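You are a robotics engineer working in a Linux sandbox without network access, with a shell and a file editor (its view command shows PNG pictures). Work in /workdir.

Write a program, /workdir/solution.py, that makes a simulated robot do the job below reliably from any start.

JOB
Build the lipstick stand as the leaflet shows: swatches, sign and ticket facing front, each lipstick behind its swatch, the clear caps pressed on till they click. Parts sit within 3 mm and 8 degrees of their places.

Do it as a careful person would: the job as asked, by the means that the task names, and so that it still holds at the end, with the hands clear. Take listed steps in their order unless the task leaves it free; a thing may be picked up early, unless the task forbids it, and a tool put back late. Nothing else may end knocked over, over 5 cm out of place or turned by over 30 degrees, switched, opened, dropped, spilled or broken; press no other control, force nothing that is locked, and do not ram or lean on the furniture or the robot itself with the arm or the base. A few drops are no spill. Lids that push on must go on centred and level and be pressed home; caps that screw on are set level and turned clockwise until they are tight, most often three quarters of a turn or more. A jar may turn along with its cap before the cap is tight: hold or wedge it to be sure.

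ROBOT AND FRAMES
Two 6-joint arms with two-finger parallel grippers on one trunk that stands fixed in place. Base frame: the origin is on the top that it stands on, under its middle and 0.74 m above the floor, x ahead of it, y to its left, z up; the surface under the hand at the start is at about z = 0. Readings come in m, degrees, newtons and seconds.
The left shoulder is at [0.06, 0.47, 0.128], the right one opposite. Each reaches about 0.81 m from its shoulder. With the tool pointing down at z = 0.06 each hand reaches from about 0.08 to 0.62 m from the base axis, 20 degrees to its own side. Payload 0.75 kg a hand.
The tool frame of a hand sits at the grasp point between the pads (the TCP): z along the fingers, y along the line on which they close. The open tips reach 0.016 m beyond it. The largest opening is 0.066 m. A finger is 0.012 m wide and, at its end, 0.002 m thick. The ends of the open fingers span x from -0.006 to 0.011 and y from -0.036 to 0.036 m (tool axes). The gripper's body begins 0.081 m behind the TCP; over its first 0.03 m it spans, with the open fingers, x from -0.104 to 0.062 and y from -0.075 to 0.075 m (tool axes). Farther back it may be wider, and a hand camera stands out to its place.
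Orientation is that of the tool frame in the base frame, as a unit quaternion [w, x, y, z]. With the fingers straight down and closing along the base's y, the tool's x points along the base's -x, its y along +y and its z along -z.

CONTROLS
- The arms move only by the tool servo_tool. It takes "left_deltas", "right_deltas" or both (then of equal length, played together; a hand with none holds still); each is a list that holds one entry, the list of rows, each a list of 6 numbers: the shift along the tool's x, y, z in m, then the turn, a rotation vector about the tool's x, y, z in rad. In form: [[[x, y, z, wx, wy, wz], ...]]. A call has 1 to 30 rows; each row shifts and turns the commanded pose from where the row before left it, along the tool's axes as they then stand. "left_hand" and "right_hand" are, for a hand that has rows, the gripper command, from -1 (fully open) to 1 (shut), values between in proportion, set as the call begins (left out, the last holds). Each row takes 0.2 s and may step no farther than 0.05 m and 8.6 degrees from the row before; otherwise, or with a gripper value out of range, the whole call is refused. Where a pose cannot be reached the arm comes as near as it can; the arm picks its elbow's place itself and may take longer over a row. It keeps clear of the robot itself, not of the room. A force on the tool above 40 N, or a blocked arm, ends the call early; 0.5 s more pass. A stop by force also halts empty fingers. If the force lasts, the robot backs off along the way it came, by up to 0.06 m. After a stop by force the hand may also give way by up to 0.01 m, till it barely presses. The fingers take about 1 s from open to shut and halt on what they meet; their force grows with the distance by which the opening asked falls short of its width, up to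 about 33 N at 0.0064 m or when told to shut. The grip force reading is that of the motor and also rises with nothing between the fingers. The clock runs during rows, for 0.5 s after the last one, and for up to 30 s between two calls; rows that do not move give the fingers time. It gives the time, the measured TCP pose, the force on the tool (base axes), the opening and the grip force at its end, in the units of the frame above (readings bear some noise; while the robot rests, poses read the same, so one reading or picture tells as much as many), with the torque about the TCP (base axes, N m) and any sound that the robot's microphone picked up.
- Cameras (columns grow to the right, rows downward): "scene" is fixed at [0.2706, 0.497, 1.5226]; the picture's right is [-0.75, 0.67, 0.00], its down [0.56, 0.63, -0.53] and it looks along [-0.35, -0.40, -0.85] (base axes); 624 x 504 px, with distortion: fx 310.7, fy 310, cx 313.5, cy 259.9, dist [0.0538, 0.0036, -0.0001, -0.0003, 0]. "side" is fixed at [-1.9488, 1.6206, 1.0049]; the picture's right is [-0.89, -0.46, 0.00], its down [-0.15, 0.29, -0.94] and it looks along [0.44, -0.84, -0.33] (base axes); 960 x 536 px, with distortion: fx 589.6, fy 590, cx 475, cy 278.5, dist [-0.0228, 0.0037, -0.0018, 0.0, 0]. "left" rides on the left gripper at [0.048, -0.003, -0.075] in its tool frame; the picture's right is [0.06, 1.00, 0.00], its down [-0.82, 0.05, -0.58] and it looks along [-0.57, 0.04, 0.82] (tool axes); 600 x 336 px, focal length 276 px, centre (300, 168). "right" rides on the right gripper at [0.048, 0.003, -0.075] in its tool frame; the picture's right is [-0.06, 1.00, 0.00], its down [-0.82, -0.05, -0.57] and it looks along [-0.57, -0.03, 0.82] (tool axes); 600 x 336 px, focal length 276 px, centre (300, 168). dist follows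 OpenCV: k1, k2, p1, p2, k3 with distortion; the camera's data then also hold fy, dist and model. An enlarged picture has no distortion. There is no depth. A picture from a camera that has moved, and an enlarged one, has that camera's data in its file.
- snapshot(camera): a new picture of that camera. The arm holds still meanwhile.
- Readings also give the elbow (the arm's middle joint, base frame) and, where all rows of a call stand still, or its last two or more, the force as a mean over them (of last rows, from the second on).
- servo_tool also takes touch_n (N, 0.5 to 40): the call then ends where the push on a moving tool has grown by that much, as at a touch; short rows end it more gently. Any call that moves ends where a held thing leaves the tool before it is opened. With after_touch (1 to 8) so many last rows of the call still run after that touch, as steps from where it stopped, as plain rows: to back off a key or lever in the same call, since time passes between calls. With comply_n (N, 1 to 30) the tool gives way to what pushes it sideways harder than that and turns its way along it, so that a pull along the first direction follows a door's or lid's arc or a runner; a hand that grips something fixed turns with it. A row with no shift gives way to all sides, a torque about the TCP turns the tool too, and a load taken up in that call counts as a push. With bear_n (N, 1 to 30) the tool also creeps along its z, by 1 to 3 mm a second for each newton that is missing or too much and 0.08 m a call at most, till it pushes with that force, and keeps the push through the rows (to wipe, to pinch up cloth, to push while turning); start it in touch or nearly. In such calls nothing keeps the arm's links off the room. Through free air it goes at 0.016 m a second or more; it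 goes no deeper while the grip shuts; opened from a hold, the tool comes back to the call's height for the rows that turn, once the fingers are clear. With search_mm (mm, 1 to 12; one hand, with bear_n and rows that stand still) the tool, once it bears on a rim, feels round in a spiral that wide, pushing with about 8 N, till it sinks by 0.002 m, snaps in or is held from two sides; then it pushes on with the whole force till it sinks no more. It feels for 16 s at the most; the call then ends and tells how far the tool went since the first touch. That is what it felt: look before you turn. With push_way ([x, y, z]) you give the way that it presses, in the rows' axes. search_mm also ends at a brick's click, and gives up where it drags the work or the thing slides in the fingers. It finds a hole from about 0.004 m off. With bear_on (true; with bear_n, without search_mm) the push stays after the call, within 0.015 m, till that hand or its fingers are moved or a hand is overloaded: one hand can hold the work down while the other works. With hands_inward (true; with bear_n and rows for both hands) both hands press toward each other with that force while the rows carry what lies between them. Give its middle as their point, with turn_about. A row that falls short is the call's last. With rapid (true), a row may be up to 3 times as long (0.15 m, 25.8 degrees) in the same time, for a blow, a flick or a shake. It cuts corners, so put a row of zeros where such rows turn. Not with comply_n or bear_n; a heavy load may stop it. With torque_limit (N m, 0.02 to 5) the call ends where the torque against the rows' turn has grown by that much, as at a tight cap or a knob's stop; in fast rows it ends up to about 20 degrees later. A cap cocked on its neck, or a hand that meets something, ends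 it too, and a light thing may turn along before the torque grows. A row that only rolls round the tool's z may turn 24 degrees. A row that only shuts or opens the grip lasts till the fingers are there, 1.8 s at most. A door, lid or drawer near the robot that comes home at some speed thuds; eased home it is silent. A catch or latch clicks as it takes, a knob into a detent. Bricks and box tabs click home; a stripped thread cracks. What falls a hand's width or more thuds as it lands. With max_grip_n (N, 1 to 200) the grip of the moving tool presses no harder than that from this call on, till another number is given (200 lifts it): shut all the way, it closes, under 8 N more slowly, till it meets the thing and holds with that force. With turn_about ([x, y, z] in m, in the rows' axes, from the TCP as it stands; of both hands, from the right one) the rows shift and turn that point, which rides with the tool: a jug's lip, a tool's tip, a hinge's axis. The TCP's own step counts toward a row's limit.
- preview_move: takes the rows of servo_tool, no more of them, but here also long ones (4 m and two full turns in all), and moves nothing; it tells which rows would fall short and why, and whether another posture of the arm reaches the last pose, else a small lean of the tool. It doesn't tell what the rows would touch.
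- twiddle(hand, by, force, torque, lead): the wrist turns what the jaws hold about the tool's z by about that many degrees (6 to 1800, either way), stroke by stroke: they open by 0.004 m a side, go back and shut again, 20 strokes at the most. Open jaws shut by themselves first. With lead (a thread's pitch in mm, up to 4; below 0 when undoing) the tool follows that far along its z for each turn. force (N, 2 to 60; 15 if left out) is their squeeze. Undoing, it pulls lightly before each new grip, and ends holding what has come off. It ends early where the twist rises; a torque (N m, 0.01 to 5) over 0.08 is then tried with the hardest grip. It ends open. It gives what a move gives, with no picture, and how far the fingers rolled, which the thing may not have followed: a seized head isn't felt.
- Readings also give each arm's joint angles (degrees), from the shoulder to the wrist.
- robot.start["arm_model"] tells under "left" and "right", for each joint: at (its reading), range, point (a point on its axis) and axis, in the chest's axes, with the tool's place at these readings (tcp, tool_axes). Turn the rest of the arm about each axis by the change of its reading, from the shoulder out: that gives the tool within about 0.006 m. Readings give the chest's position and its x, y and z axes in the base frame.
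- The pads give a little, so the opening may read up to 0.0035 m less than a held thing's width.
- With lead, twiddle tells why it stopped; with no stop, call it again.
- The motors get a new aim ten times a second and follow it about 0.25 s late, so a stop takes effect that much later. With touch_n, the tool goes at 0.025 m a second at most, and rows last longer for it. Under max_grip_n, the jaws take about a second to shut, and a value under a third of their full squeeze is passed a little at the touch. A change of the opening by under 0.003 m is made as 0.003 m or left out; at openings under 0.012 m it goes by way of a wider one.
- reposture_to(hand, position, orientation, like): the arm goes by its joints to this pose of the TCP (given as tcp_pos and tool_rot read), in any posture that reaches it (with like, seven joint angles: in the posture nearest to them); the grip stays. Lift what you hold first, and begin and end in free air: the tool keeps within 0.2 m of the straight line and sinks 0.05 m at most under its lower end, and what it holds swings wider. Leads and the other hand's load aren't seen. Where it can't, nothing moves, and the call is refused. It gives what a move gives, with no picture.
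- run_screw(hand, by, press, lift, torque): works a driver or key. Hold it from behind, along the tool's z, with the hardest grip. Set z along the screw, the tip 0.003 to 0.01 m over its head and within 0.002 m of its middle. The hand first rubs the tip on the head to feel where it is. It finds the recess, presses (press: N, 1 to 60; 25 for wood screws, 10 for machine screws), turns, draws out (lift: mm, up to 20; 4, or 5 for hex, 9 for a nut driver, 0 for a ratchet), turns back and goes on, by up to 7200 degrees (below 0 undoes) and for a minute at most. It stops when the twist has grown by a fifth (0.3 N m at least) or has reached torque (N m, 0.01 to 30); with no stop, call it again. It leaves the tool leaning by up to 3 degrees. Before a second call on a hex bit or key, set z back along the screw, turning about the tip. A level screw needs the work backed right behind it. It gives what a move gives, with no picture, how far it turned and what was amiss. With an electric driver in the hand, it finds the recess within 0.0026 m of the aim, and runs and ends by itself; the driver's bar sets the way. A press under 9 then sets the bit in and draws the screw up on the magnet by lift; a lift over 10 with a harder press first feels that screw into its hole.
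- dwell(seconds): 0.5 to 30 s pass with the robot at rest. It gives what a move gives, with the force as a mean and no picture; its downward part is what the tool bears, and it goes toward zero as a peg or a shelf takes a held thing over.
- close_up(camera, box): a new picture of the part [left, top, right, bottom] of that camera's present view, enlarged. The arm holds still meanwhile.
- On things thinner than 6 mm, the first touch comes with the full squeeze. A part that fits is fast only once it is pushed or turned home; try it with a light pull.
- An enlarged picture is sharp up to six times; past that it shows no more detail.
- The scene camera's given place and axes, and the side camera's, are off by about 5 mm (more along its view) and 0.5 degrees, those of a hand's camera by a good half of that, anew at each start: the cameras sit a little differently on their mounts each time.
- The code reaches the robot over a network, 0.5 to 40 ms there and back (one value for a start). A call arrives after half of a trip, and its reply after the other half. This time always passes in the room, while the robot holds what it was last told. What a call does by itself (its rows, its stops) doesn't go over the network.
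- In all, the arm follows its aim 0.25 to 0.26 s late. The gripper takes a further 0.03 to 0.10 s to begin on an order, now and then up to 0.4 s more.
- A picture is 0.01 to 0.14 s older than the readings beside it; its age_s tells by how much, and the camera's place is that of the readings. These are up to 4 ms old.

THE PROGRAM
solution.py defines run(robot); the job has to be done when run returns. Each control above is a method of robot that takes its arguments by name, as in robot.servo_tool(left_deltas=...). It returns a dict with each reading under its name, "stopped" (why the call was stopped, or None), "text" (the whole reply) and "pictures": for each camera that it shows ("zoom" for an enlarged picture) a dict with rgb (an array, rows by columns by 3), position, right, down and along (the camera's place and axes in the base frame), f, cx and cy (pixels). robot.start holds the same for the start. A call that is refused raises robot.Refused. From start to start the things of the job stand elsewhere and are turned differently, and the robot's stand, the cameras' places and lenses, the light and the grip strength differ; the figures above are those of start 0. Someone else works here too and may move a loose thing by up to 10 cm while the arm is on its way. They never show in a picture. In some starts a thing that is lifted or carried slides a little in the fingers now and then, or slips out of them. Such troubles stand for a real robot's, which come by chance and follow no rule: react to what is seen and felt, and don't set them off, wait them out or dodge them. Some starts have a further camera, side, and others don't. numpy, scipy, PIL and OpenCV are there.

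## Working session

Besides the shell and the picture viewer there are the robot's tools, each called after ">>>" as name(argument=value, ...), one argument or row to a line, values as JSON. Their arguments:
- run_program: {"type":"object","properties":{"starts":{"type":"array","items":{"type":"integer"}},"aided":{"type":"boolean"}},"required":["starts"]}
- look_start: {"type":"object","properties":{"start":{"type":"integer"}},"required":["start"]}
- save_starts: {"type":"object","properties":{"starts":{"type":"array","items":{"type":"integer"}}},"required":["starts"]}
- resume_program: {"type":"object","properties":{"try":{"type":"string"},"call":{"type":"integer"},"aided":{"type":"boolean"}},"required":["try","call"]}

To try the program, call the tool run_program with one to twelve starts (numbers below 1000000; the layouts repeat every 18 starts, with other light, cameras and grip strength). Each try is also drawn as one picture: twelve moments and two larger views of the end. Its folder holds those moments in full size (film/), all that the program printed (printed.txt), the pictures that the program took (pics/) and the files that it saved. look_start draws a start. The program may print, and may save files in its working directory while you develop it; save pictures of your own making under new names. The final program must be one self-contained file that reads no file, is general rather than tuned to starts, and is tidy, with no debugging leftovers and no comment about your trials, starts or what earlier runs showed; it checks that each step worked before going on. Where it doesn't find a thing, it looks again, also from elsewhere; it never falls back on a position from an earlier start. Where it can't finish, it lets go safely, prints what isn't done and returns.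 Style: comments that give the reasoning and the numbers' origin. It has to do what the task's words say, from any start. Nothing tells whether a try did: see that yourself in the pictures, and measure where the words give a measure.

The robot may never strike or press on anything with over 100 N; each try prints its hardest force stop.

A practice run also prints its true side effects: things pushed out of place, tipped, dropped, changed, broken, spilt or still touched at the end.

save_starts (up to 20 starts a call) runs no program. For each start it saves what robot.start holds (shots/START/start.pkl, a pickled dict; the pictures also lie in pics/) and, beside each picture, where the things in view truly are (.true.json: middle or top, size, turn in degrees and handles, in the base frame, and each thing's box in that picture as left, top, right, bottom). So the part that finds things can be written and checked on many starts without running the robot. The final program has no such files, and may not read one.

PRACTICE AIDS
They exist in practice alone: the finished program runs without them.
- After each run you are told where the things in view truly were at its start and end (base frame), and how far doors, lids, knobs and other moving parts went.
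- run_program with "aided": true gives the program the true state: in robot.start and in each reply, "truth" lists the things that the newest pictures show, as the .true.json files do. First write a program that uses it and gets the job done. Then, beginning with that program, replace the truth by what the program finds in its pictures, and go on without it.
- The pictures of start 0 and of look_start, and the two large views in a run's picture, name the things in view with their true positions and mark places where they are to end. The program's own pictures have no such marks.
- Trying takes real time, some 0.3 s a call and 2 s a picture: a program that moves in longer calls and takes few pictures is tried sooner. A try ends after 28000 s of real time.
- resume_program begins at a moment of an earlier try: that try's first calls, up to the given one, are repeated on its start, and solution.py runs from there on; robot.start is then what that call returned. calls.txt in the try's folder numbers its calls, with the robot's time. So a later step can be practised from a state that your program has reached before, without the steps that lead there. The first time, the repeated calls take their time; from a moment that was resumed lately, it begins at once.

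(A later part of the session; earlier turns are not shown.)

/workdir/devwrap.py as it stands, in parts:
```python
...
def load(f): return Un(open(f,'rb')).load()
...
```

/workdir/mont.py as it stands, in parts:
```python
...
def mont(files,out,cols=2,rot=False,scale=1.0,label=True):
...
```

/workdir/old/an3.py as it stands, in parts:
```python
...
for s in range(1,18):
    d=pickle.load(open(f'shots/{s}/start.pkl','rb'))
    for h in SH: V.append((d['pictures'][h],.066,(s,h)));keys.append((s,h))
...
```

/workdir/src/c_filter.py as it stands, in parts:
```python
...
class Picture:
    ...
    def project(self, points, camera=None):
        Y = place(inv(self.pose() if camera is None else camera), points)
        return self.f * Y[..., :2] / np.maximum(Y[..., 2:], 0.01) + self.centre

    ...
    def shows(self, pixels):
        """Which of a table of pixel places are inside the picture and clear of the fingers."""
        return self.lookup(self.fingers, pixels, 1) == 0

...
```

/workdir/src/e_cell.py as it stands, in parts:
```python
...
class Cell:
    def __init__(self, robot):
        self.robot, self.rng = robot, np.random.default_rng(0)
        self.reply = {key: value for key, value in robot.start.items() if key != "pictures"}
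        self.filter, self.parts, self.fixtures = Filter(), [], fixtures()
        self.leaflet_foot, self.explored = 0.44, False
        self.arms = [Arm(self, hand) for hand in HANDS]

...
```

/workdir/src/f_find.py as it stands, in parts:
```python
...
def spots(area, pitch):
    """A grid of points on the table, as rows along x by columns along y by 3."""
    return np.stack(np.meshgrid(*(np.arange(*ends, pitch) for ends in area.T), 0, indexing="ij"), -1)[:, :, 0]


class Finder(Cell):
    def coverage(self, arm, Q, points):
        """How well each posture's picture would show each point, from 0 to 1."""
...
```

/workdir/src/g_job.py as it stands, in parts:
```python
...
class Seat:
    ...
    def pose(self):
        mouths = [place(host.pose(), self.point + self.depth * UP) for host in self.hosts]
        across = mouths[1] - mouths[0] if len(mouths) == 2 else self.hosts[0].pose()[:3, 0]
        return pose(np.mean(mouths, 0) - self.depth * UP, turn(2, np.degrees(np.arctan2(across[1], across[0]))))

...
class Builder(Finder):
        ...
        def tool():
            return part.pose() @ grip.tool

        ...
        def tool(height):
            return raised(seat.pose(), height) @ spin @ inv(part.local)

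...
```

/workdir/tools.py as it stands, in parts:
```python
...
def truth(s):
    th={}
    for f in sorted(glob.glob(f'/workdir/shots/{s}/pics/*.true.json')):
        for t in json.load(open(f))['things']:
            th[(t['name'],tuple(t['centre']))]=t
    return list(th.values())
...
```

```bash
cd /workdir && cat src/g_job.py; cat build.py devwrap.py x1.py x4.py dev.py mo.py tools.py
```

```text
# ----------------------------------------------------------------------------------------------
# How each kind of part is held and seated
# ----------------------------------------------------------------------------------------------
class Grip:
    """A way to hold a part: the pinched point, the heading of the hand (0 closes along the part's
    y, with the camera toward -x) and a tilt about the closing line that lowers the camera's side."""

    def __init__(self, point, yaw, tilt, width, cost):
        self.tool = pose(np.array(point) * MM, turn(2, yaw) @ turn(1, -tilt) @ DOWN) @ pose(-PINCH)
        self.width, self.cost = width * MM, cost


def grips(points, yaws, tilts, width, best_tilt=0, cost=0.0):
    return [Grip(point, yaw, tilt, width, cost + abs(tilt - best_tilt) / 60 + 0.1 * k)
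            for k, point in enumerate(points) for yaw in yaws for tilt in tilts]


class Kind:
    """In millimetres: tips are the points that enter the seat first, depth is how far they go in,
    play how far they may be off, and clear how high the part has to be to pass over its host."""

    def __init__(self, grips_, tips, depth, play, clear=None, round_=False, squeeze=200, forces=(3,)):
        self.grips, self.tips, self.squeeze = grips_, np.array(tips, float) * MM, squeeze
        self.forces = forces
        self.depth, self.play, self.clear = depth * MM, play * MM, (clear or depth) * MM
        self.spins = pose(R=turn(2, np.arange(0, 360, 15) if round_ else np.zeros(1)))


STEEP = range(-45, 46, 15)
KINDS = {
    PANEL: Kind(grips([(0, 42, 101)], (0, 180), STEEP, 26)
                + grips([(0, 49, 101)], (90, -90), STEEP, 6, cost=0.2), [(0, -40, -14), (0, 40, -14)], 14, 0.45),
    BAR: Kind(grips([(0, 0, 10)], (0, 180), range(-30, 31, 10), 38), [(-PANEL_X, 0, 0), (PANEL_X, 0, 0)], 14.5, 0.85),
    SIGN: Kind(grips([(0, 0, 75)], (0, 180), STEEP, 3), [(-PANEL_X, 0, 0), (PANEL_X, 0, 0)], 20, 0.7),
    LIPSTICK: Kind(grips([(0, 0, 24)], (0,), (10, 20, 30, 40, 50), 20, 30), [(0, 0, 0)], 16 - HOLE_FLOOR, 1.0,
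                   round_=True),
    CAP: Kind(grips([(0, 0, 30)], (0,), (0, 10, 20, 30, 40), 21, 20), [(0, 0, 0)], 48 - COLLAR, 0.5, 68 - COLLAR,
              round_=True, forces=(4, 8, 12, 16, 20, 24, 28)),
    TICKET: Kind(grips([(0, 0, 31)], (0, 180), STEEP, 3), [(-35, 0, 0), (35, 0, 0)], 10, 0.7),
    CUP: Kind(grips([(0, 0, 31)], (0,), (0, 10, 20, 30, 40), 35.6, 20), [(0, 0, 0)], 5, 1.0, round_=True),
}


class Seat:
    """Where a part belongs: at a point of one host, or between the same points of two."""

    def __init__(self, hosts, point, depth):
        self.hosts, self.point, self.depth = hosts, np.array(point) * MM, depth

    def pose(self):
        mouths = [place(host.pose(), self.point + self.depth * UP) for host in self.hosts]
        across = mouths[1] - mouths[0] if len(mouths) == 2 else self.hosts[0].pose()[:3, 0]
        return pose(np.mean(mouths, 0) - self.depth * UP, turn(2, np.degrees(np.arctan2(across[1], across[0]))))

    def error(self, part):
        """Sideways offset, height and lean (degrees) of a part's tips against the seat."""
        M, tips = inv(self.pose()) @ part.pose(), KINDS[part.shape].tips
        off = place(M, tips) - tips
        return norm(off[:, :2], axis=1).max(), off[:, 2].max(), lean(M)


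# ----------------------------------------------------------------------------------------------
# Taking a part and seating it
# ----------------------------------------------------------------------------------------------
LOOK_BACK = 60 * MM  # this far back along the fingers, the camera sees the whole part above their tips
OPEN_TO_TAKE, OPEN_TO_LEAVE = 18 * MM, 10 * MM


def backed(M, distance):
    return M @ pose(-distance * UP)


class Builder(Finder):
    # -- choosing a grip -----------------------------------------------------------------------
    def ease(self, arm, tools, lift, width, ignore):
        """How easily each of a stack of poses is entered along the fingers and left upward."""
        ways = np.stack([tools, backed(tools, 25 * MM), backed(tools, LOOK_BACK), raised(tools, lift)], 1)
        Q = arm.joints_for(ways)
        room, score = joint_room(Q).min(1), np.full(len(tools), -np.inf)
        near = np.flatnonzero(room > 0)
        if len(near):
            gaps, heights = arm.clearance(Q[near, :3].reshape(-1, 6), width, np.zeros((0, 3)), [arm.other, *ignore])
            gap = np.where(heights > 0, gaps, 0).reshape(-1, 3).min(1)
            fine = 1.5 * np.tanh(room[near] / 15) + 1.5 * np.tanh(gap / (7 * MM)) - np.abs(Q[near, 0, 3]) / 200
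            score[near] = np.where(gap > 1.5 * MM, fine, -np.inf)
        return score

    def choose(self, part, seat, arms):
        """The arm, the grip and the part's spin that are easiest both where it is and at its seat."""
        kind, best = KINDS[part.shape], (-np.inf, None)
        for arm, grip in itertools.product(arms, kind.grips):
            put = self.ease(arm, seat.pose() @ kind.spins @ grip.tool, kind.clear + 15 * MM,
                            grip.width + OPEN_TO_LEAVE, [part]).max()
            if put > -np.inf:
                take = self.ease(arm, part.pose() @ kind.spins @ grip.tool, 35 * MM, grip.width + OPEN_TO_TAKE, [])
                if take.max() + put - grip.cost > best[0]:
                    best = (take.max() + put - grip.cost, (arm, grip, kind.spins[take.argmax()]))
        if best[1] is None:
            raise Stuck(f"no hand can take the {part.name} to its place")
        return best[1]

    # -- taking --------------------------------------------------------------------------------
    def confirm(self, arm, part):
        """Measures a part with that hand's camera; raises Stuck if it isn't where it was."""
        if not self.examine(arm, [part], place(part.pose(), part.shape.corners))[0].passed:
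            raise Stuck(f"the {part.name} isn't where it was")

    def take(self, part, seat):
        arm, grip, spin = self.choose(part, seat, self.arms)
        kind, tips = KINDS[part.shape], PINCH + np.outer((-0.5, 0.5), (0, grip.width, 0))
        part.hand_to(part.parent, spin)

        def tool():
            return part.pose() @ grip.tool

        arm.claim([tool(), backed(tool(), LOOK_BACK), raised(tool(), 35 * MM)])
        arm.grip(grip.width + OPEN_TO_TAKE)
        arm.travel(arm.joints_for(backed(tool(), LOOK_BACK)))
        self.confirm(arm, part)
        arm.slide(backed(tool(), 25 * MM))
        arm.settle(arm.joints_for(backed(tool(), 25 * MM)), tips, 1.5 * MM)
        self.confirm(arm, part)
        arm.slide(tool(), pace=6 * MM)
        arm.settle(arm.joints_for(tool()), tips, 0.7 * MM)
        arm.grip(0, max_grip_n=kind.squeeze)
        if not -4.5 * MM < arm.width - grip.width < 2 * MM:
            raise Stuck(f"the fingers missed the {part.name}")
        part.hand_to(arm)
        part.loosen(spread((0.7, 1, 0.7), 1.2), arm.pose() @ pose(PINCH))
        arm.held, arm.grip_used, part.sunk = part, grip, -1.0
        arm.slide(raised(arm.pose(), 35 * MM), free=False, pace=6 * MM)
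        return arm

    # -- seating -------------------------------------------------------------------------------
    def align(self, arm, seat, tried):
        """Looks from the holding hand, then from the other, till part and seat are known against
        each other to a share of their play."""
        part, kind = arm.held, KINDS[arm.held.shape]
        self.examine(arm, [*seat.hosts, part], place(part.pose(), part.shape.corners))
        for looks in range(4):
            ends = np.split(place(part.pose(), kind.tips), len(seat.hosts))
            doubts = [doubt(self.filter.between(part, host), end) for host, end in zip(seat.hosts, ends)]
            if max(doubts) < (0.15 + 0.05 * looks) * MM + 0.3 * kind.play:
                break
            host, end = seat.hosts[np.argmax(doubts)], ends[np.argmax(doubts)]
            focus = np.vstack([end + 35 * MM * UP, end - 20 * MM * UP])
            focus = np.vstack([focus + step for step in 20 * MM * np.vstack([np.eye(3)[:2], -np.eye(3)[:2]])])
            if not arm.other.travel_to_any(self.best_views(arm.other, part, host, end, focus, tried)):
                break
            tried.append(arm.other.camera.pose()[:3, 3])
            self.examine(arm.other, [host, part], focus)

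    def enter(self, arm, seat, tool, offset):
        """Dips the tips into the mouth of the seat, aimed off by the offset; False if they land on its rim."""
        part, kind = arm.held, KINDS[arm.held.shape]
        tips, mouth = place(part.local, kind.tips), pose(offset) @ tool(kind.depth)
        tip = tips.mean(0)
        level = place(mouth, tip)[2]
        hover = arm.swung(arm.joints_for(mouth), tip, level + 3 * MM)
        if kind.clear > kind.depth:
            arm.slide(tool(kind.clear + 4 * MM))
            arm.settle(arm.joints_for(tool(kind.clear + 4 * MM)), tips, 0.7 * MM)
        arm.slide(arm.pose(hover), pace=4 * MM)
        arm.settle(hover, tips, 0.5 * kind.play)
        for dip in (min(3.5 * MM, kind.depth), min(6 * MM, kind.depth + MM)):
            arm.follow(np.linspace(arm.q, arm.swung(arm.q, tip, level - dip), 4)[1:], free=False)
            if place(arm.pose(), tip)[2] < level - 2.2 * MM:
                return True
        arm.follow([arm.swung(arm.q, tip, level + 6 * MM)], free=False, primed=True)
        return False

    def press_home(self, arm, seat, tool):
        part, kind = arm.held, KINDS[arm.held.shape]
        arm.slide(tool(-MM), free=False, pace=2.5 * MM)
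        goal = arm.q
        for newtons in kind.forces:
            arm.press(goal, part.local[:3, 3], newtons)
            seat.error(part)

    def put(self, arm, seat):
        part, kind, grip = arm.held, KINDS[arm.held.shape], arm.grip_used
        scores = self.ease(arm, seat.pose() @ kind.spins @ inv(part.local), kind.clear + 15 * MM,
                           grip.width + OPEN_TO_LEAVE, [part])
        spin = kind.spins[scores.argmax()]

        def tool(height):
            return raised(seat.pose(), height) @ spin @ inv(part.local)

        if arm.other.width < FULLY_OPEN - 3 * MM:
            arm.other.grip(FULLY_OPEN)
        front = pose(-12 * MM * seat.pose()[:3, 1] * (part.shape is BAR))
        arm.claim([tool(0), tool(kind.clear + 20 * MM)])
        arm.travel(arm.joints_for(front @ tool(kind.clear + 20 * MM)))
        tried = []
        for attempt in range(8):
            if attempt % 2 or not attempt:
                arm.slide(front @ tool(kind.clear + 8 * MM))
                self.align(arm, seat, tried)
                arm.claim([tool(0), backed(tool(0), LOOK_BACK)])
            offset = np.r_[self.rng.standard_normal(2), 0] * 0.6 * kind.play * (attempt and not attempt % 2)
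            if self.enter(arm, seat, tool, offset):
                break
            part.loosen(self.freedom(part)[0] / 8, self.freedom(part)[1])
        else:
            raise Stuck(f"the {part.name} doesn't go into its place")
        self.press_home(arm, seat, tool)
        self.examine(arm, [*seat.hosts, part], place(part.pose(), part.shape.corners))
        seat.error(part)
        arm.play_aims([arm.aim_for(arm.q)])
        part.hand_to(self.plinth)
        part.loosen(spread(0.7, 1))
        arm.held = None
        arm.grip(grip.width + OPEN_TO_LEAVE)
        arm.slide(backed(arm.pose(), LOOK_BACK))
        self.examine(arm, [*seat.hosts, part], place(part.pose(), part.shape.corners))

    def install(self, part, hosts, point):
        seat = Seat(hosts, point, KINDS[part.shape].depth)
        self.put(self.take(part, seat), seat)

    def named(self, word):
        return [part for part in self.parts if word in part.name]

    def steps(self):
        plinth = self.plinth
        panels = sorted(self.named("panel"), key=lambda part: part.name)
        yield panels[1], [plinth], (PANEL_X, PANEL_Y, PLINTH_TOP)
        yield panels[0], [plinth], (-PANEL_X, PANEL_Y, PLINTH_TOP)
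        pale, dark = self.named("pale")[0], self.named("dark")[0]
        yield pale, panels, LOW_STEP
        yield dark, panels, HIGH_STEP
        yield self.named("sign")[0], panels, NOTCH
        for bar, names in ((dark, ("red", "purple", "brown")), (pale, ("beige", "pink", "orange"))):
            for k, name in enumerate(names):
                yield self.named(name)[0], [bar], ((k - 1) * HOLE_PITCH, 0, HOLE_FLOOR)
        for cap, stick in zip(self.named("cap"), self.named("lipstick")):
            yield cap, [stick], (0, 0, COLLAR)
        yield self.named("ticket")[0], [plinth], (0, TICKET_Y, PLINTH_TOP - 10)
        yield self.named("white")[0], [plinth], (-CUP_X, CUP_Y, PLINTH_TOP - 5)
        yield self.named("grey")[0], [plinth], (CUP_X, CUP_Y, PLINTH_TOP - 5)

"""build.py final | build.py X.py [VAR=value ...]  -> solution.py"""
import sys,glob
src='\n'.join(open(f).read().rstrip('\n')+'\n\n' for f in sorted(glob.glob('/workdir/src/*.py'))).rstrip('\n')+'\n'
if sys.argv[1]!='final':
    src+='\n'+open('/workdir/devwrap.py').read()+'\n'+open(sys.argv[1]).read()+'\n'+'\n'.join(sys.argv[2:])+'\n'
compile(src,'solution.py','exec')
open('/workdir/solution.py','w').write(src)
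# ---------------- development wrapper ----------------
import pickle, time, os, traceback, sys
np.set_printoptions(suppress=True, linewidth=200, precision=2)
class D: n=0; log=[]; pics=0; t0=time.time(); cell=None; cur=None
def say(*a):
    s=' '.join(str(x) for x in a); D.log.append(f'[{D.n} {getattr(D,"clock",0):.0f}s] {s}')
def loud(*a):
    say(*a); print(f'[{D.n}]',*a)
def flush():
    if D.cur is not None:
        pic,fits,n=D.cur; D.cur=None
        im=(255*(pic.rgb/255)**.75).astype('u1')[:,:,::-1].copy()
        c,_=cv2.findContours(pic.fingers,cv2.RETR_LIST,cv2.CHAIN_APPROX_NONE);cv2.drawContours(im,c,-1,(255,128,0),1)
        for name,(u,ag,ol,ok,sup) in fits.items():
            for p,a,o in zip(u,ag,ol):
                if abs(p).max()<5000: cv2.circle(im,(int(p[0]),int(p[1])),1 if o else 0,((0,255,0) if ok else (0,255,255)) if a else (0,0,255),-1)
        im=im[::-1,::-1].copy()
        cv2.putText(im,f'{n} {pic.tool.hand} '+' '.join(f'{k[:12]}:{v[4]:.2f}' for k,v in fits.items()),(3,14),0,.45,(255,255,0),1)
        cv2.imwrite(f'o{n:04d}.jpg',im,[1,88])
def wrap(cls,name):
    def deco(f):
        old=getattr(cls,name)
        setattr(cls,name,lambda self,*a,**k:f(old,self,*a,**k))
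    return deco
@wrap(Cell,'call')
def _(old,self,control,**k):
    flush()
    r=old(self,control,**k); D.n+=1
    D.clock=r.get('clock',getattr(D,'clock',0))
    if r.get('stopped'): loud('STOP',r['stopped'])
    for l in r.get('text','').split('\n'):
        if any(w in l for w in('sound','heard','click','thud','microphone')): loud('SOUND',l)
    if 'truth' in r: D.truth=r['truth']
    return r
@wrap(Cell,'picture')
def _(old,self,arm,*a,**k):
    p=old(self,arm,*a,**k); D.cur=(p,{},D.n); D.pics+=1
    if SAVE_PICS:
        rgb=p.rgb; p.rgb=rgb.astype('u1'); dump((self,p),f'p{D.n:04d}.pkl'); p.rgb=rgb
    return p
def record(pic,fit,name):
    if D.cur is not None and D.cur[0] is pic and fit.seen:
        u=pic.project(place(fit.frame.pose(),fit.samples[:,POINT]))
        D.cur[1][name]=(u,getattr(fit,'agrees',np.zeros(len(u),bool)),fit.outline,fit.passed,fit.support)
@wrap(Cell,'fit')
def _(old,self,pic,frame,*a,**k):
    f=old(self,pic,frame,*a,**k); record(pic,f,getattr(frame,'name','fingers'))
    if not getattr(D,'tracking',0) and f.seen: say('  fit',getattr(frame,'name','fingers'),f.passed,f'{f.support:.2f} n={f.outline.sum()} z={norm(f.z):.1f}')
    return f
def mmdeg(s): return s*([1000]*3+[57.3]*3)
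@wrap(Cell,'track')
def _(old,self,pic,part,*a,**k):
    M=inv(pic.pose())@part.pose(); D.tracking=1
    f=old(self,pic,part,*a,**k); record(pic,f,part.name); D.tracking=0
    say('  track',pic.tool.hand,f'f={pic.f:.0f}',part.name,f.passed,f'{f.support:.2f} n={f.outline.sum()} z={norm(f.z):.1f}',mmdeg(step_of(inv(M)@inv(pic.pose())@part.pose())))
    return f
@wrap(Arm,'follow')
def _(old,self,postures,*a,**k):
    old(self,postures,*a,**k)
    if getattr(D,'quiet',0): return
    e=mmdeg(step_of(inv(pose(self.pose(postures[-1])[:3,3]))@pose(self.pose()[:3,3])))[:3]
    say(sys._getframe(2).f_code.co_name,self.hand,len(postures),'dq',self.q-postures[-1],'mm',e,'F',self.cell.reply[self.hand+'_contact_force'],f'w={self.width*1000:.1f}')
D.lags=[]
@wrap(Arm,'learn_lag')
def _(old,self,side,moved):
    D.lags.append((self.hand,inverse(SHOULDER[self.hand],self.command),self.q,side,moved,self.held is not None,D.n)); old(self,side,moved)
@wrap(Arm,'settle')
def _(old,self,goal,points,tol,**k):
    n=D.n; D.quiet=1
    try: old(self,goal,points,tol,**k)
    finally: D.quiet=0
    say('settle',self.hand,D.n-n,'calls',((place(self.pose(),points)-place(self.pose(goal),points))*1000).ravel())
@wrap(Arm,'press')
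def _(old,self,goal,point,N):
    old(self,goal,point,N); say('press',N,'dq',self.q-goal,'mm',(place(self.pose(),point)-place(self.pose(goal),point))*1000,'F',self.cell.reply[self.hand+'_contact_force'],f'w={self.width*1000:.1f}')
@wrap(Builder,'enter')
def _(old,self,arm,seat,tool,offset):
    part=arm.held; r=old(self,arm,seat,tool,offset); loud('enter',r,offset[:2]*1000) if not r else say('enter',r,offset[:2]*1000); return r
@wrap(Cell,'best_views')
def _(old,self,arm,part,host,pts,*a):
    t=time.time(); Q=old(self,arm,part,host,pts,*a); say('best_views',len(Q),f'doubt {doubt(self.filter.between(part,host),pts)*1000:.2f} t={time.time()-t:.1f}'); return Q
@wrap(Arm,'route')
def _(old,self,goal):
    t=time.time(); r=old(self,goal)
    if r is None or time.time()-t>1.5: say('route',self.hand,r is not None,f't={time.time()-t:.1f}',np.array(self.clearance(np.array([self.q,goal])))[:,:].ravel()*1000)
    return r
@wrap(Arm,'grip')
def _(old,self,w,**k):
    old(self,w,**k); say('grip',self.hand,f'{w*1000:.1f} -> {self.width*1000:.1f}',self.cell.reply[self.hand+'_grip_force'])
@wrap(Seat,'error')
def _(old,self,part):
    e=old(self,part); say('seat error',part.name,f'{e[0]*1000:.2f} {e[1]*1000:.2f} {e[2]:.1f}'); return e
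@wrap(Builder,'choose')
def _(old,self,part,*a,**k):
    t=time.time(); r=old(self,part,*a,**k)
    say('choose',part.name,r[0].hand,'toolz',r[1].tool[:3,2],'toolx',r[1].tool[:3,0],f'w={r[1].width*1000:.0f} spin {heading(r[2]):.0f} t={time.time()-t:.1f}'); return r
NAMED={k:v for k,v in list(globals().items()) if isinstance(v,(Shape,type)) and getattr(v,'__module__',None)==__name__}
IDS={id(v):k for k,v in NAMED.items()}
class Pk(pickle.Pickler):
    def persistent_id(self,o): return 'robot' if o is getattr(D,'robot',0) else IDS.get(id(o))
class Un(pickle.Unpickler):
    def persistent_load(self,k): return getattr(D,'robot',None) if k=='robot' else NAMED[k]
def dump(o,f):
    with open(f,'wb') as h: Pk(h).dump(o)
def load(f): return Un(open(f,'rb')).load()
def save_state(cell,tag): dump((cell,tag,D.n),f'state_{D.n:04d}.pkl')
def finish():
    flush(); pickle.dump(D.lags,open('lags.pkl','wb')); open('log.txt','w').write('\n'.join(D.log)+'\n'); print('calls',D.n,'pics',D.pics,f'{time.time()-D.t0:.0f}s')
SAVE_PICS=False; RESUME=None; LAST=99; FIRST=0
SH_=dict(plinth=PLINTH,panel=PANEL,bar=BAR,sign=SIGN,cup=CUP,lipstick=LIPSTICK,ticket=TICKET,cap=CAP)
def layout(robot):
    import json,glob
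    me=robot.start['truth']
    for s in range(18):
        th={}
        for f in sorted(glob.glob(f'/workdir/shots/{s}/pics/*.true.json')):
            for t in json.load(open(f))['things']: th[(t['name'],tuple(t['centre']))]=t
        if sum((t['name'],tuple(t['centre'])) in th for t in me)>=len(me)*.7: return list(th.values())
def setup(robot):
    c=Builder(robot); T=layout(robot)
    pan=sorted([t for t in T if 'panel' in t['name']],key=lambda t:t['centre'][1])
    if not any('ticket' in t['name'] for t in T): T.append(dict(name='price ticket',centre=[pan[1]['centre'][0]-.005,pan[1]['centre'][1]+.08,0],foot_top_z=[.008],yaw=-90))
    for t in T:
        k=t['name'].split()[-1]
        if k not in SH_: continue
        rack=k in('panel','sign','ticket')
        p=Part(c.filter,t['name']+(str(pan.index(t)) if k=='panel' else ''),SH_[k],pose([*t['centre'][:2],t['foot_top_z'][0]+.014*(k=='panel')],turn(2,t['yaw'])),spread((1,1,.5),(2,1,1)) if rack else spread((1,1,.05),(.02,.02,1)),.018 if rack else -1)
        c.parts.append(p)
        if k=='plinth': c.plinth=p
    c.leaflet_foot=c.named('dark')[0].pose()[0,3]+.04; c.explored=True
    for arm in c.arms: arm.regain_track()
    for arm in c.arms: arm.park()
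    for arm in c.arms:
        arm.grip(.024); c.fit(c.picture(arm),arm,.4); c.fit(c.picture(arm,place(arm.pose(),finger_shape(arm.width).edges[:,POINT])),arm,.4)
        arm.grip(FULLY_OPEN); c.fit(c.picture(arm),arm,.4)
        tried=[]; P=c.plinth; pts=place(P.pose(),PLINTH.corners)
        for k in range(3):
            Q=arm.viewpoints(pts.mean(0),(.27,.36),(35,80)); Q=Q[arm.clearance(Q)[0]>.04]
            eyes=(arm.pose(Q)@arm.camera.local)[:,:3,3]
            i=np.argmax(np.min([norm((Q-q)/[1,1,1,2,1,3],axis=1) for q in tried],0)) if tried else 0
            arm.travel(Q[i]); tried.append(Q[i]); pic=c.picture(arm)
            for p in [P]+[p for p in c.parts if p is not P]: c.fit(pic,p)
        say(arm.hand,arm.errors[:6],mmdeg(step_of(inv(SHOULDER[arm.hand])@arm.stand.local)),mmdeg(step_of(inv(arm.mount)@arm.camera.local)),arm.lag.T.ravel())
        arm.park()
    return c
def run(robot):
    D.robot=robot
    try:
        if RESUME: c,k0,D.n=load(RESUME)
        else: c=setup(robot); k0=FIRST
        for k,step in enumerate(c.steps()):
            if k<k0 or k>LAST: continue
            save_state(c,k); loud('STEP',k,step[0].name); M0=step[0].pose(); sunk=step[0].sunk
            for tries in range(2):
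                try: c.install(*step); break
                except Stuck as e:
                    loud('STUCK',e)
                    if 'left the tool' not in str(e): raise
                    arm=step[0].parent; arm.held=None; step[0].hand_to(None); step[0].put(M0,spread(2,2)); step[0].sunk=sunk; arm.grip(.05); arm.slide(backed(arm.pose(),.04),free=False)
            seat=Seat(step[1],step[2],KINDS[step[0].shape].depth); loud('done',np.array(seat.error(step[0]))*[1000,1000,1])
        save_state(c,LAST+1)
    except Exception: print(traceback.format_exc()[-900:])
    finish()
def run(robot):
    D.robot=robot
    try:
        c=Builder(robot); t=[t for t in robot.start['truth'] if 'plinth' in t['name']][0]
        for arm in c.arms: arm.regain_track()
        for arm in c.arms: arm.park()
        for arm in c.arms:
            arm.grip(.024); c.fit(c.picture(arm),arm,.4)
            arm.grip(FULLY_OPEN); c.fit(c.picture(arm),arm,.4)
        pics=[]; MID=np.array([(.17,-.14),(.41,.14)])
        for arm,area in zip(c.arms,(np.array([(.05,.05),(.5,.38)]),np.array([(0.03,-.54),(.48,0)]))):
            for pic in c.sweep(arm,MID,2.5,most=3):
                if not pics:
                    dump((c,pic),'first.pkl')
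                    c.plinth=Part(c.filter,'plinth',PLINTH,pose([*t['centre'][:2],0],turn(2,t['yaw'])),spread((5,5,.05),(.02,.02,2))); c.parts.append(c.plinth)
                pics.append(pic); c.fit(pic,c.plinth)
            for pic in c.sweep(arm,area,3,pics):
                pics.append(pic); c.fit(pic,c.plinth)
            arm.park()
        dump((c,pics,D.truth),'survey.pkl')
    except Exception: print(traceback.format_exc()[-900:])
    finish()
import sys,glob,json
__name__='<run_path>'
exec('\n'.join(open(f).read() for f in sorted(glob.glob('/workdir/src/*.py')))+open('/workdir/devwrap.py').read())
from tools import truth,q2R
from mont import mont
import sys,glob
from mont import mont
d=sorted(glob.glob(f'/workdir/runs/{int(sys.argv[1].split("_")[0]):03d}_start'+(sys.argv[1].split('_')[1] if '_' in sys.argv[1] else '*')))[0]
fs=[]
for a in sys.argv[2:]:
    lo,hi=(a.split('-')+[a])[:2]
    fs+=[f for f in sorted(glob.glob(d+'/o*.jpg')) if int(lo)<=int(f[-8:-4])<=int(hi)]
import cv2
mont([cv2.imread(f) for f in fs],'/workdir/tmp/m.png',2 if len(fs)<=4 else 3,scale=1 if len(fs)<=4 else .85)
import json,glob,pickle,numpy as np
def truth(s):
    th={}
    for f in sorted(glob.glob(f'/workdir/shots/{s}/pics/*.true.json')):
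        for t in json.load(open(f))['things']:
            th[(t['name'],tuple(t['centre']))]=t
    return list(th.values())
from kin import *
import cv2
def campose(p): 
    R=np.array([p['right'],p['down'],p['along']]).T; u,_,v=np.linalg.svd(R); return T(u@v,p['position'])
def proj(p,C,X):
    Y=(np.asarray(X)-C[:3,3])@C[:3,:3]; return np.c_[p['f']*Y[:,0]/Y[:,2]+p['cx'],p['f']*Y[:,1]/Y[:,2]+p['cy']]
def boxedges(t):
    s=np.array(t['size'])/2; R=Rz(t['yaw']); c=np.array(t['centre']); E=[]
    for a in range(3):
        b,d=[k for k in range(3) if k!=a]
        for i in(-1,1):
            for j in(-1,1):
                v=np.zeros((2,3));v[:,a]=[-1,1];v[:,b]=i;v[:,d]=j;E.append((v*s)@R.T+c)
    return E
```

```bash
cd /workdir && cat mont.py && cat > v1.py <<'E'
from dev import *
s=int(sys.argv[1])
c,pics,T=load(f'runs/019_start{s}/survey.pkl')
a,b=int(sys.argv[2]),int(sys.argv[3])
mont([p.rgb.astype('u1')[::-1,::-1,::-1].copy() for p in pics[a:b]],'tmp/m.png',3,scale=1)
for p in pics[a:b]: print(p.tool.hand,p.pose()[:3,3],p.pose()[:3,2])
for t in truth(s): print(t['name'],t['centre'],t['size'],t['yaw'],t['foot_top_z'])
E
python v1.py 0 9 18
```

```text
import cv2, numpy as np, sys
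def mont(files,out,cols=2,rot=False,scale=1.0,label=True):
    ims=[]
    for f in files:
        im=cv2.imread(f) if isinstance(f,str) else f
        if rot: im=im[::-1,::-1].copy()
        if scale!=1: im=cv2.resize(im,None,fx=scale,fy=scale,interpolation=cv2.INTER_CUBIC if scale>1 else cv2.INTER_AREA)
        if label and isinstance(f,str): cv2.putText(im,f.split('/')[-1][:-4],(3,14),0,0.5,(0,255,255),1)
        ims.append(im)
    h=max(i.shape[0] for i in ims);w=max(i.shape[1] for i in ims)
    rows=(len(ims)+cols-1)//cols
    M=np.zeros((rows*h,cols*w,3),np.uint8)
    for k,i in enumerate(ims): M[k//cols*h:k//cols*h+i.shape[0],k%cols*w:k%cols*w+i.shape[1]]=i
    cv2.imwrite(out,M)
if __name__=='__main__':
    import argparse
    a=argparse.ArgumentParser(); a.add_argument('files',nargs='+'); a.add_argument('-c',type=int,default=2); a.add_argument('-r',action='store_true'); a.add_argument('-s',type=float,default=1); a.add_argument('-o',default='tmp/m.png')
    a=a.parse_args(); mont(a.files,a.o,a.c,a.r,a.s)
right [ 0.33 -0.13  0.3 ] [-0.02  0.51 -0.86]
right [0.07 0.   0.28] [ 0.76  0.04 -0.65]
right [0.25 0.05 0.31] [ 0.21 -0.29 -0.93]
right [ 0.26 -0.53  0.27] [-0.08  0.34 -0.94]
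right [ 0.42 -0.36  0.29] [-0.52  0.16 -0.84]
right [-0.06 -0.21  0.31] [ 0.46  0.21 -0.86]
right [ 0.23 -0.38  0.33] [ 0.34 -0.1  -0.93]
right [ 0.48 -0.48  0.29] [-0.48  0.35 -0.81]
right [ 0.48 -0.17  0.29] [-0.46  0.09 -0.88]
lipstick stand plinth [0.27, 0.021, 0.011] [0.22, 0.17, 0.022] -85.0 [0.0, 0.022]
stepped side panel [0.291, 0.26, 0.066] [0.006, 0.11, 0.124] -90.0 [0.004, 0.128]
stepped side panel [0.291, 0.2, 0.066] [0.006, 0.11, 0.124] -90.0 [0.004, 0.128]
pale swatch bar [0.289, -0.251, 0.008] [0.2, 0.038, 0.016] -79.0 [0.0, 0.016]
dark swatch bar [0.406, -0.226, 0.008] [0.2, 0.038, 0.016] -92.0 [0.0, 0.016]
header sign [0.403, 0.28, 0.047] [0.2, 0.003, 0.085] -90.0 [0.004, 0.089]
white swab cup [0.087, 0.207, 0.021] [0.036, 0.036, 0.042] -65.0 [0.0, 0.042]
grey swab cup [0.174, 0.249, 0.021] [0.036, 0.036, 0.042] -62.0 [0.0, 0.042]
beige lipstick [0.222, -0.291, 0.034] [0.021, 0.021, 0.068] -93.0 [0.0, 0.068]
pink lipstick [0.127, -0.089, 0.034] [0.021, 0.021, 0.068] -63.0 [0.0, 0.068]
orange lipstick [0.239, -0.43, 0.034] [0.021, 0.021, 0.068] -120.0 [0.0, 0.068]
red lipstick [0.1, -0.174, 0.034] [0.021, 0.021, 0.068] -66.0 [0.0, 0.068]
purple lipstick [0.097, -0.287, 0.034] [0.021, 0.021, 0.068] -126.0 [0.0, 0.068]
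brown lipstick [0.218, -0.234, 0.034] [0.021, 0.021, 0.068] -88.0 [0.0, 0.068]
lipstick stand leaflet [0.551, -0.194, 0.133] [0.42, 0.193, 0.265] -92.0 [0.0, 0.265]
```

View /workdir/tmp/m.png

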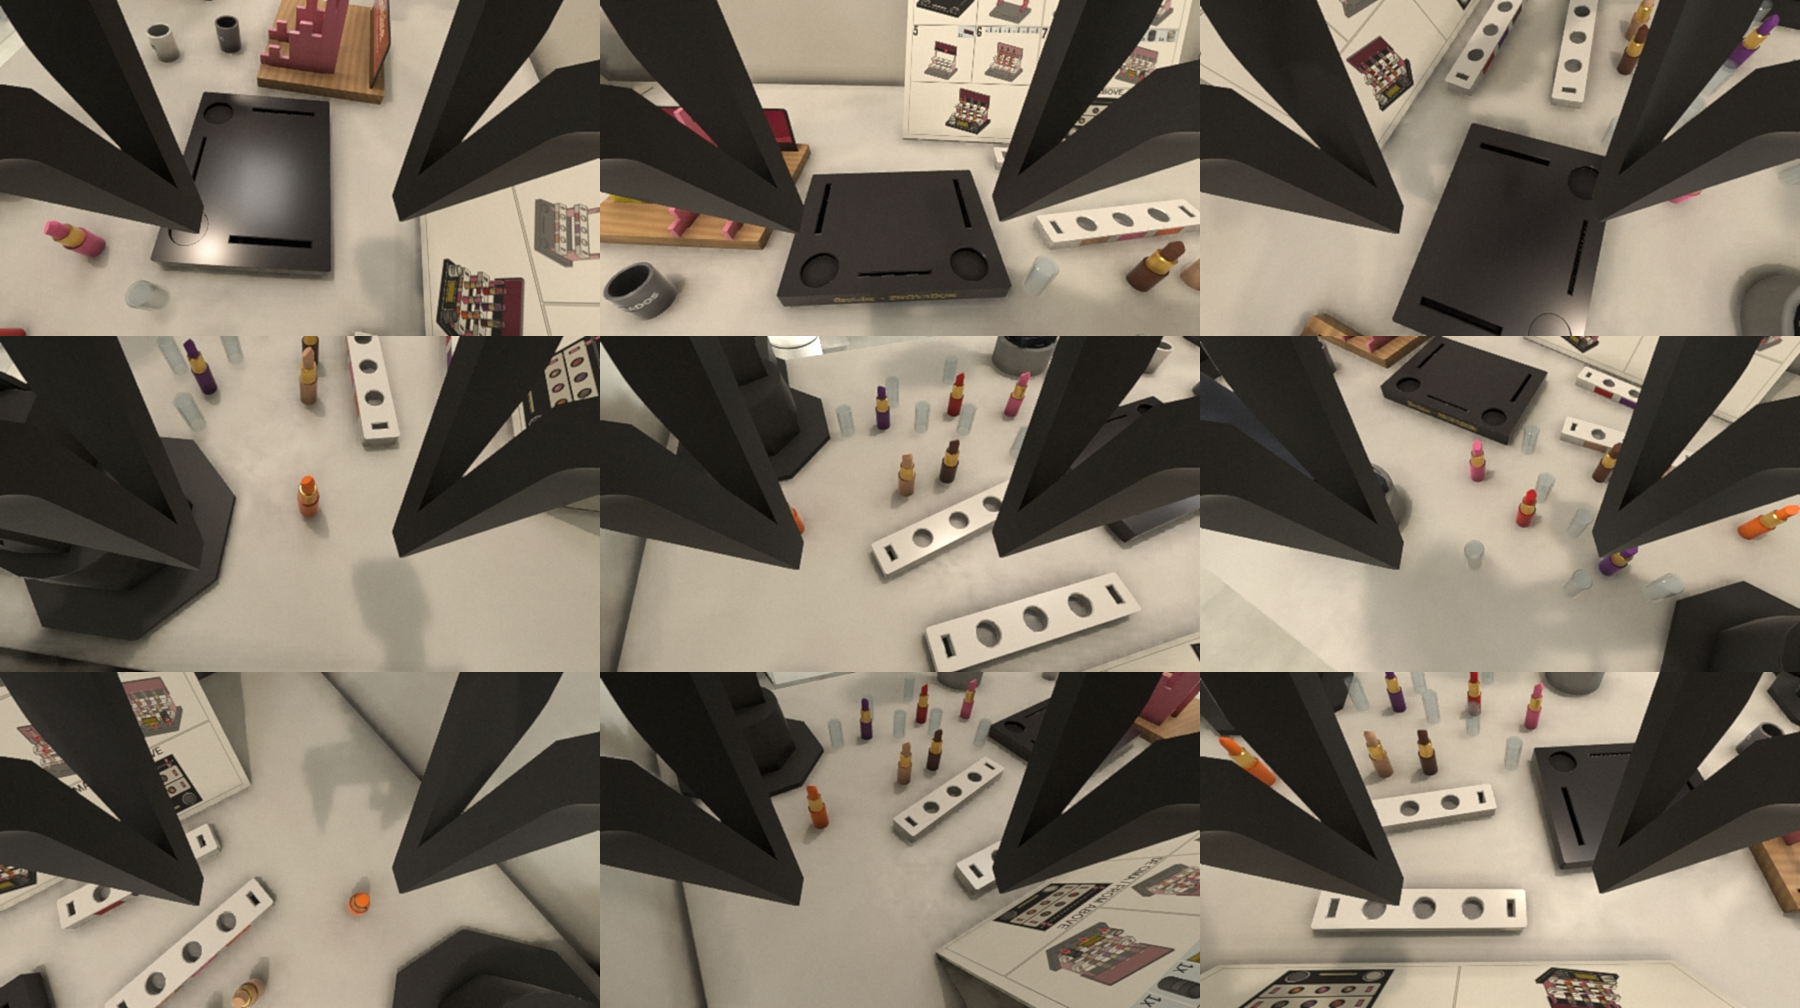

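```bash
cd /workdir && cat > v2.py <<'E'
from dev import *
ims=[]
for s in range(1,6):
    c,pics,T=load(f'runs/019_start{s}/survey.pkl')
    def best(pt,hand):
        return max([p for p in pics if p.tool.hand==hand],key=lambda p:Finder.coverage(c,p.tool,p.q[None],pt).sum())
    a=best(spots(np.array([(.2,.12),(.45,.35)]),.02).reshape(-1,3),'left'); b=best(spots(np.array([(.05,-.4),(.3,-.1)]),.02).reshape(-1,3),'right');d=best(spots(np.array([(.3,-.4),(.45,-.1)]),.02).reshape(-1,3),'right')
    ims+=[p.rgb.astype('u1')[::-1,::-1,::-1].copy() for p in (a,b,d)]
mont(ims,'tmp/m.png',3,scale=.85)
E
python v2.py
```

```text
(no output)
```

View /workdir/tmp/m.png

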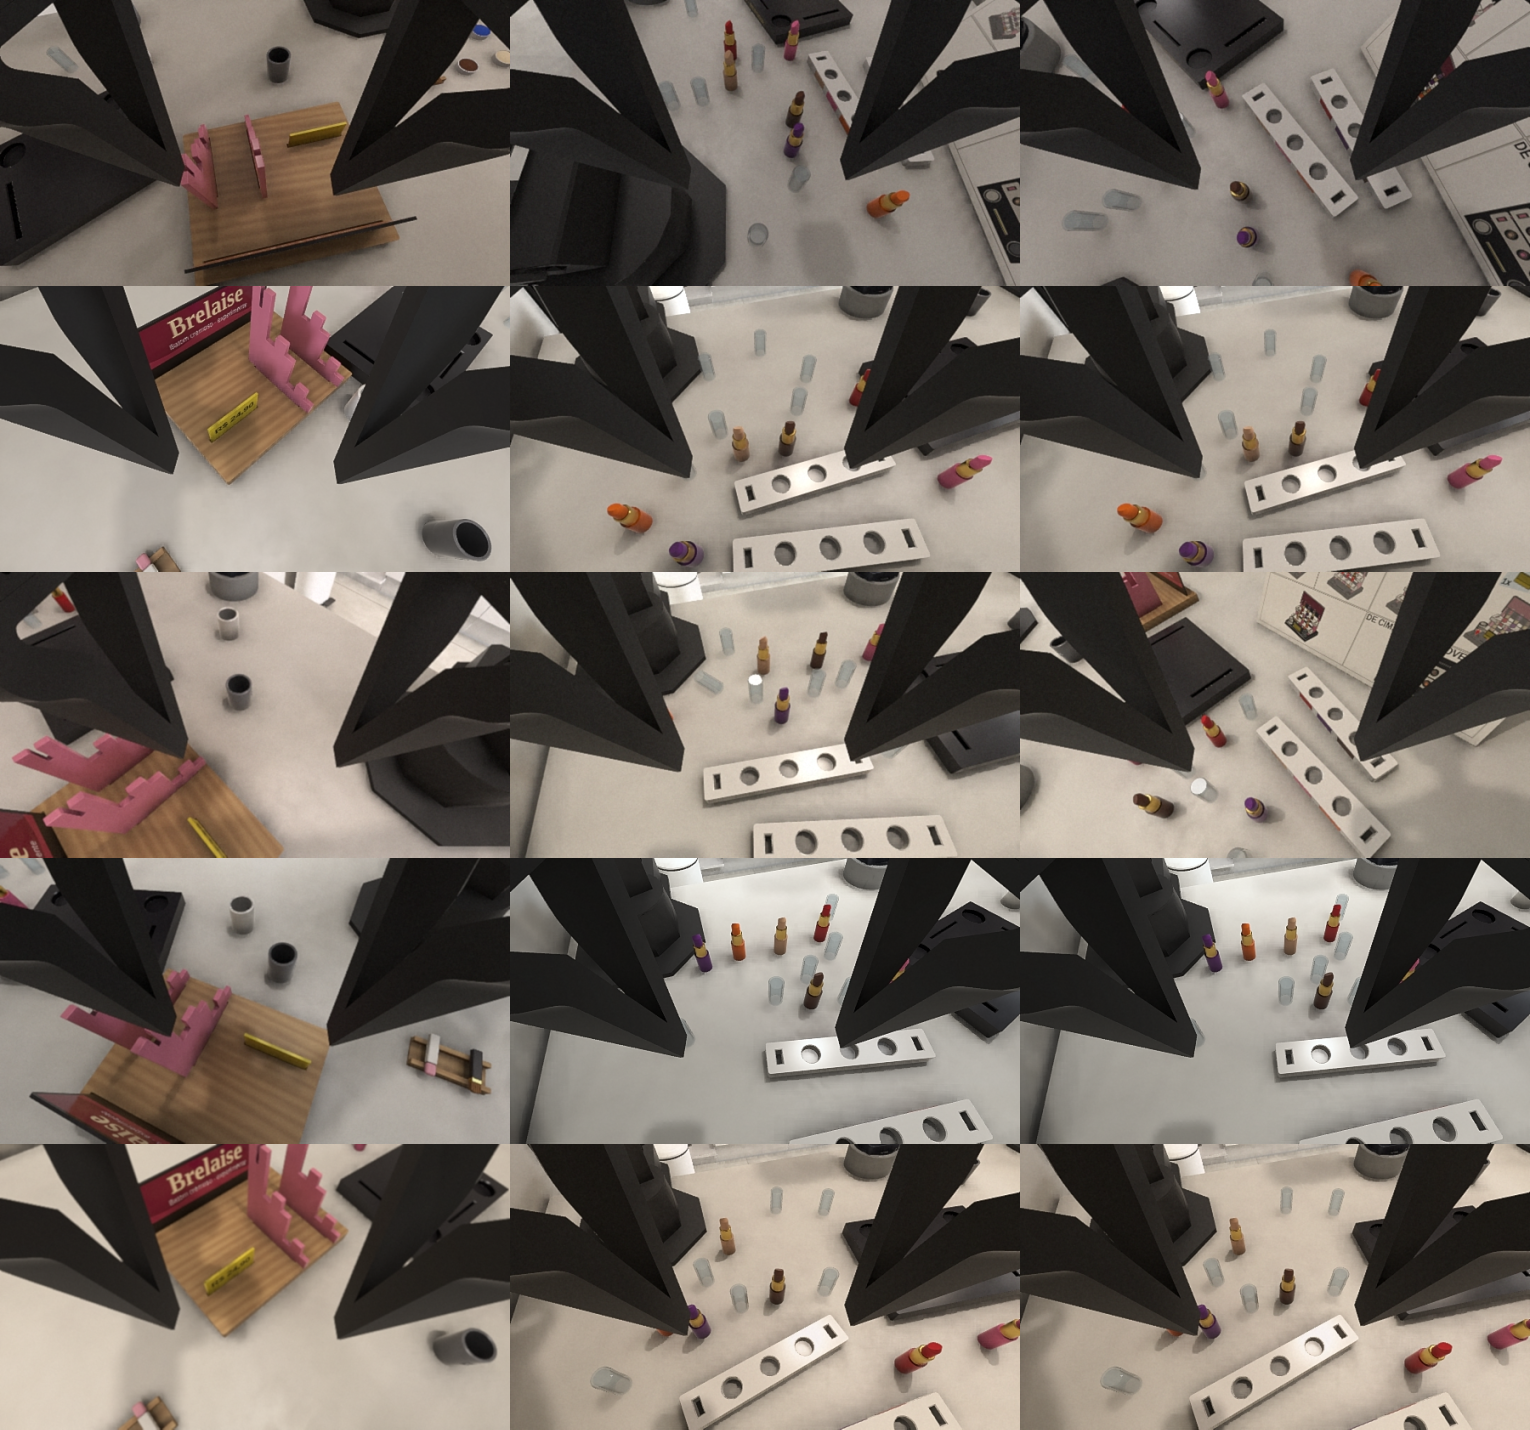

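```bash
cd /workdir && cat > v3.py <<'E'
from dev import *
for s in range(18):
    print(s,[(t['name'],t['centre'],t['size'],t['foot_top_z']) for t in truth(s) if 'cap' in t['name']], [t['name'] for t in truth(s) if 'lipstick' in t['name'] and 'stand' not in t['name'] and t['size'][2]!=.068])
c,pics,T=load(f'runs/019_start3/survey.pkl')
ims=[]
for p in pics:
    if p.tool.hand=='right':
        u=p.project(np.array([[.16,-.33,.02]]))
        if p.shows(u[None])[0,0]:
            M=np.array([[-3,0,3*u[0,0]+200],[0,-3,3*u[0,1]+200]]); ims.append(cv2.warpAffine(p.rgb.astype('u1')[...,::-1],M,(400,400),flags=cv2.INTER_CUBIC))
mont(ims,'tmp/m.png',3)
E
python v3.py; cat runs/019_start3/printed.txt; ls runs/019_start3
```

```text
0 [] []
1 [('lipstick cap', [0.093, -0.074, 0.022], [0.021, 0.021, 0.043], [0.0, 0.043])] ['lipstick cap']
2 [('lipstick cap', [0.283, -0.416, 0.022], [0.021, 0.021, 0.043], [0.0, 0.043])] ['lipstick cap']
3 [('lipstick cap', [0.341, -0.167, 0.022], [0.021, 0.021, 0.043], [0.0, 0.043])] ['lipstick cap']
4 [('lipstick cap', [0.278, -0.195, 0.022], [0.021, 0.021, 0.043], [0.0, 0.043])] ['lipstick cap']
5 [('lipstick cap', [0.083, -0.237, 0.022], [0.021, 0.021, 0.043], [0.0, 0.043])] ['lipstick cap']
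6 [('lipstick cap', [0.231, -0.195, 0.022], [0.021, 0.021, 0.043], [0.0, 0.043])] ['lipstick cap']
7 [] []
8 [('lipstick cap', [0.098, -0.016, 0.022], [0.021, 0.021, 0.043], [0.0, 0.043])] ['lipstick cap']
9 [('lipstick cap', [0.261, -0.254, 0.022], [0.021, 0.021, 0.043], [0.0, 0.043])] ['lipstick cap']
10 [('lipstick cap', [0.123, -0.093, 0.022], [0.021, 0.021, 0.043], [0.0, 0.043])] ['lipstick cap']
11 [] []
12 [] []
13 [('lipstick cap', [0.258, -0.251, 0.022], [0.021, 0.021, 0.043], [0.0, 0.043])] ['lipstick cap']
14 [('lipstick cap', [0.086, -0.218, 0.022], [0.021, 0.021, 0.043], [0.0, 0.043])] ['lipstick cap']
15 [] []
16 [('lipstick cap', [0.121, -0.129, 0.022], [0.021, 0.021, 0.043], [0.0, 0.043])] ['lipstick cap']
17 [('lipstick cap', [0.241, -0.213, 0.022], [0.021, 0.021, 0.043], [0.0, 0.043])] ['lipstick cap']
calls 55 pics 22 159s
calls.txt
film
film.png
first.pkl
lags.pkl
log.txt
o0007.jpg
o0009.jpg
o0011.jpg
o0013.jpg
o0015.jpg
o0017.jpg
o0019.jpg
o0021.jpg
o0023.jpg
o0025.jpg
o0028.jpg
o0031.jpg
o0034.jpg
o0037.jpg
o0039.jpg
o0041.jpg
o0044.jpg
o0046.jpg
o0048.jpg
o0050.jpg
o0052.jpg
o0054.jpg
pics
printed.txt
solution.py
survey.pkl
```

View /workdir/tmp/m.png

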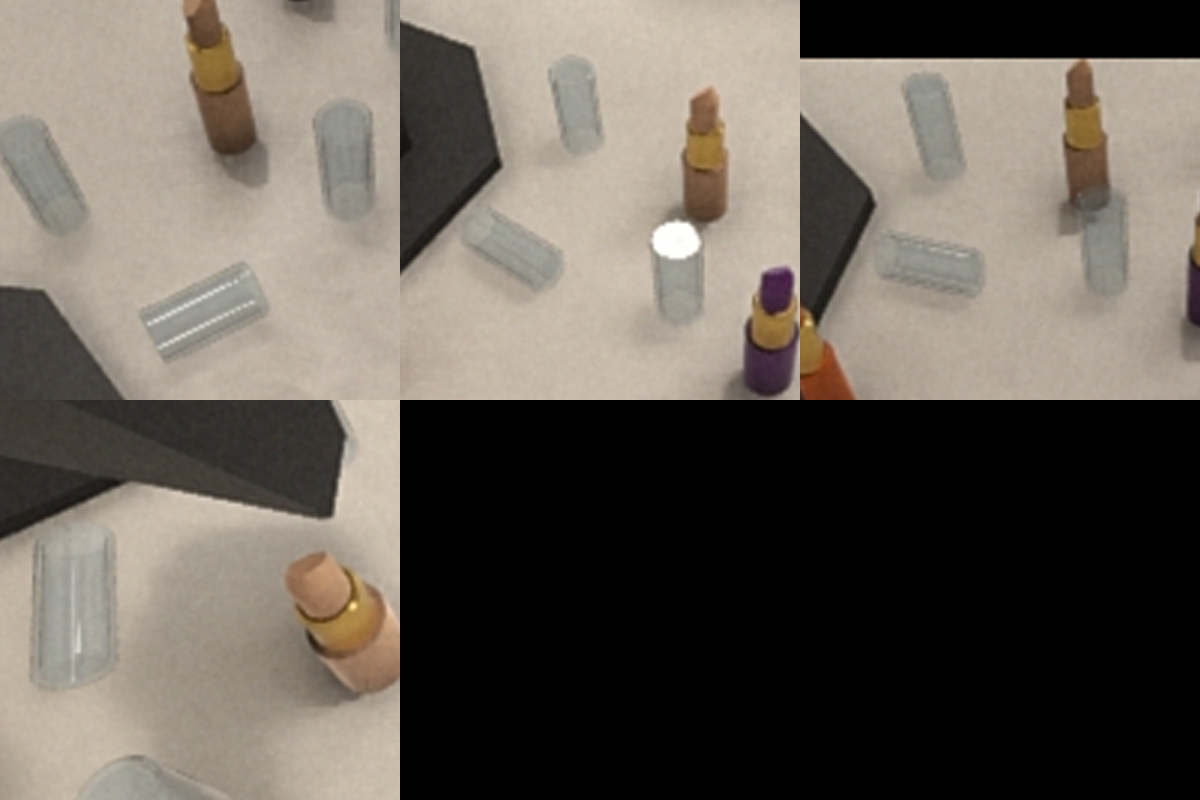

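```bash
cd /workdir && ls shots/3/pics runs/019_start3/pics runs/019_start3/film | head -80; cat > v4.py <<'E'
from dev import *
ims=[]
for s in range(18):
    st=pickle.load(open(f'shots/{s}/start.pkl','rb'))
    p=st['pictures']['right']
    im=p['rgb'][::-1,::-1,::-1].copy(); cv2.putText(im,str(s),(5,20),0,.7,(0,255,255),2); ims.append(im)
mont(ims[:9],'tmp/m.png',3)
E
python v4.py
```

```text
runs/019_start3/film:
00_0s.png
01_14s.png
02_19s.png
03_33s.png
04_47s.png
05_54s.png
06_70s.png
07_77s.png
08_88s.png
09_104s.png
10_111s.png
11_124s.png

runs/019_start3/pics:
000_left.json
000_left.png
000_right.json
000_right.png
000_scene.json
000_scene.png
000_side.json
000_side.png
009_left.json
009_left.png
011_left.json
011_left.png
013_right.json
013_right.png
016_right.json
016_right.png
019_left.json
019_left.png
021_left.json
021_left.png
024_left.json
024_left.png
026_left.json
026_left.png
029_left.json
029_left.png
032_left.json
032_left.png
036_left.json
036_left.png
040_left.json
040_left.png
044_left.json
044_left.png
049_right.json
049_right.png
052_right.json
052_right.png
054_right.json
054_right.png
058_right.json
058_right.png
061_right.json
061_right.png
063_right.json
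063_right.png
066_right.json
066_right.png
068_right.json
068_right.png
071_right.json
071_right.png

shots/3/pics:
000_left.json
000_left.png
000_left.true.json
000_right.json
000_right.png
000_right.true.json
000_scene.json
000_scene.png
000_scene.true.json
000_side.json
000_side.png
```

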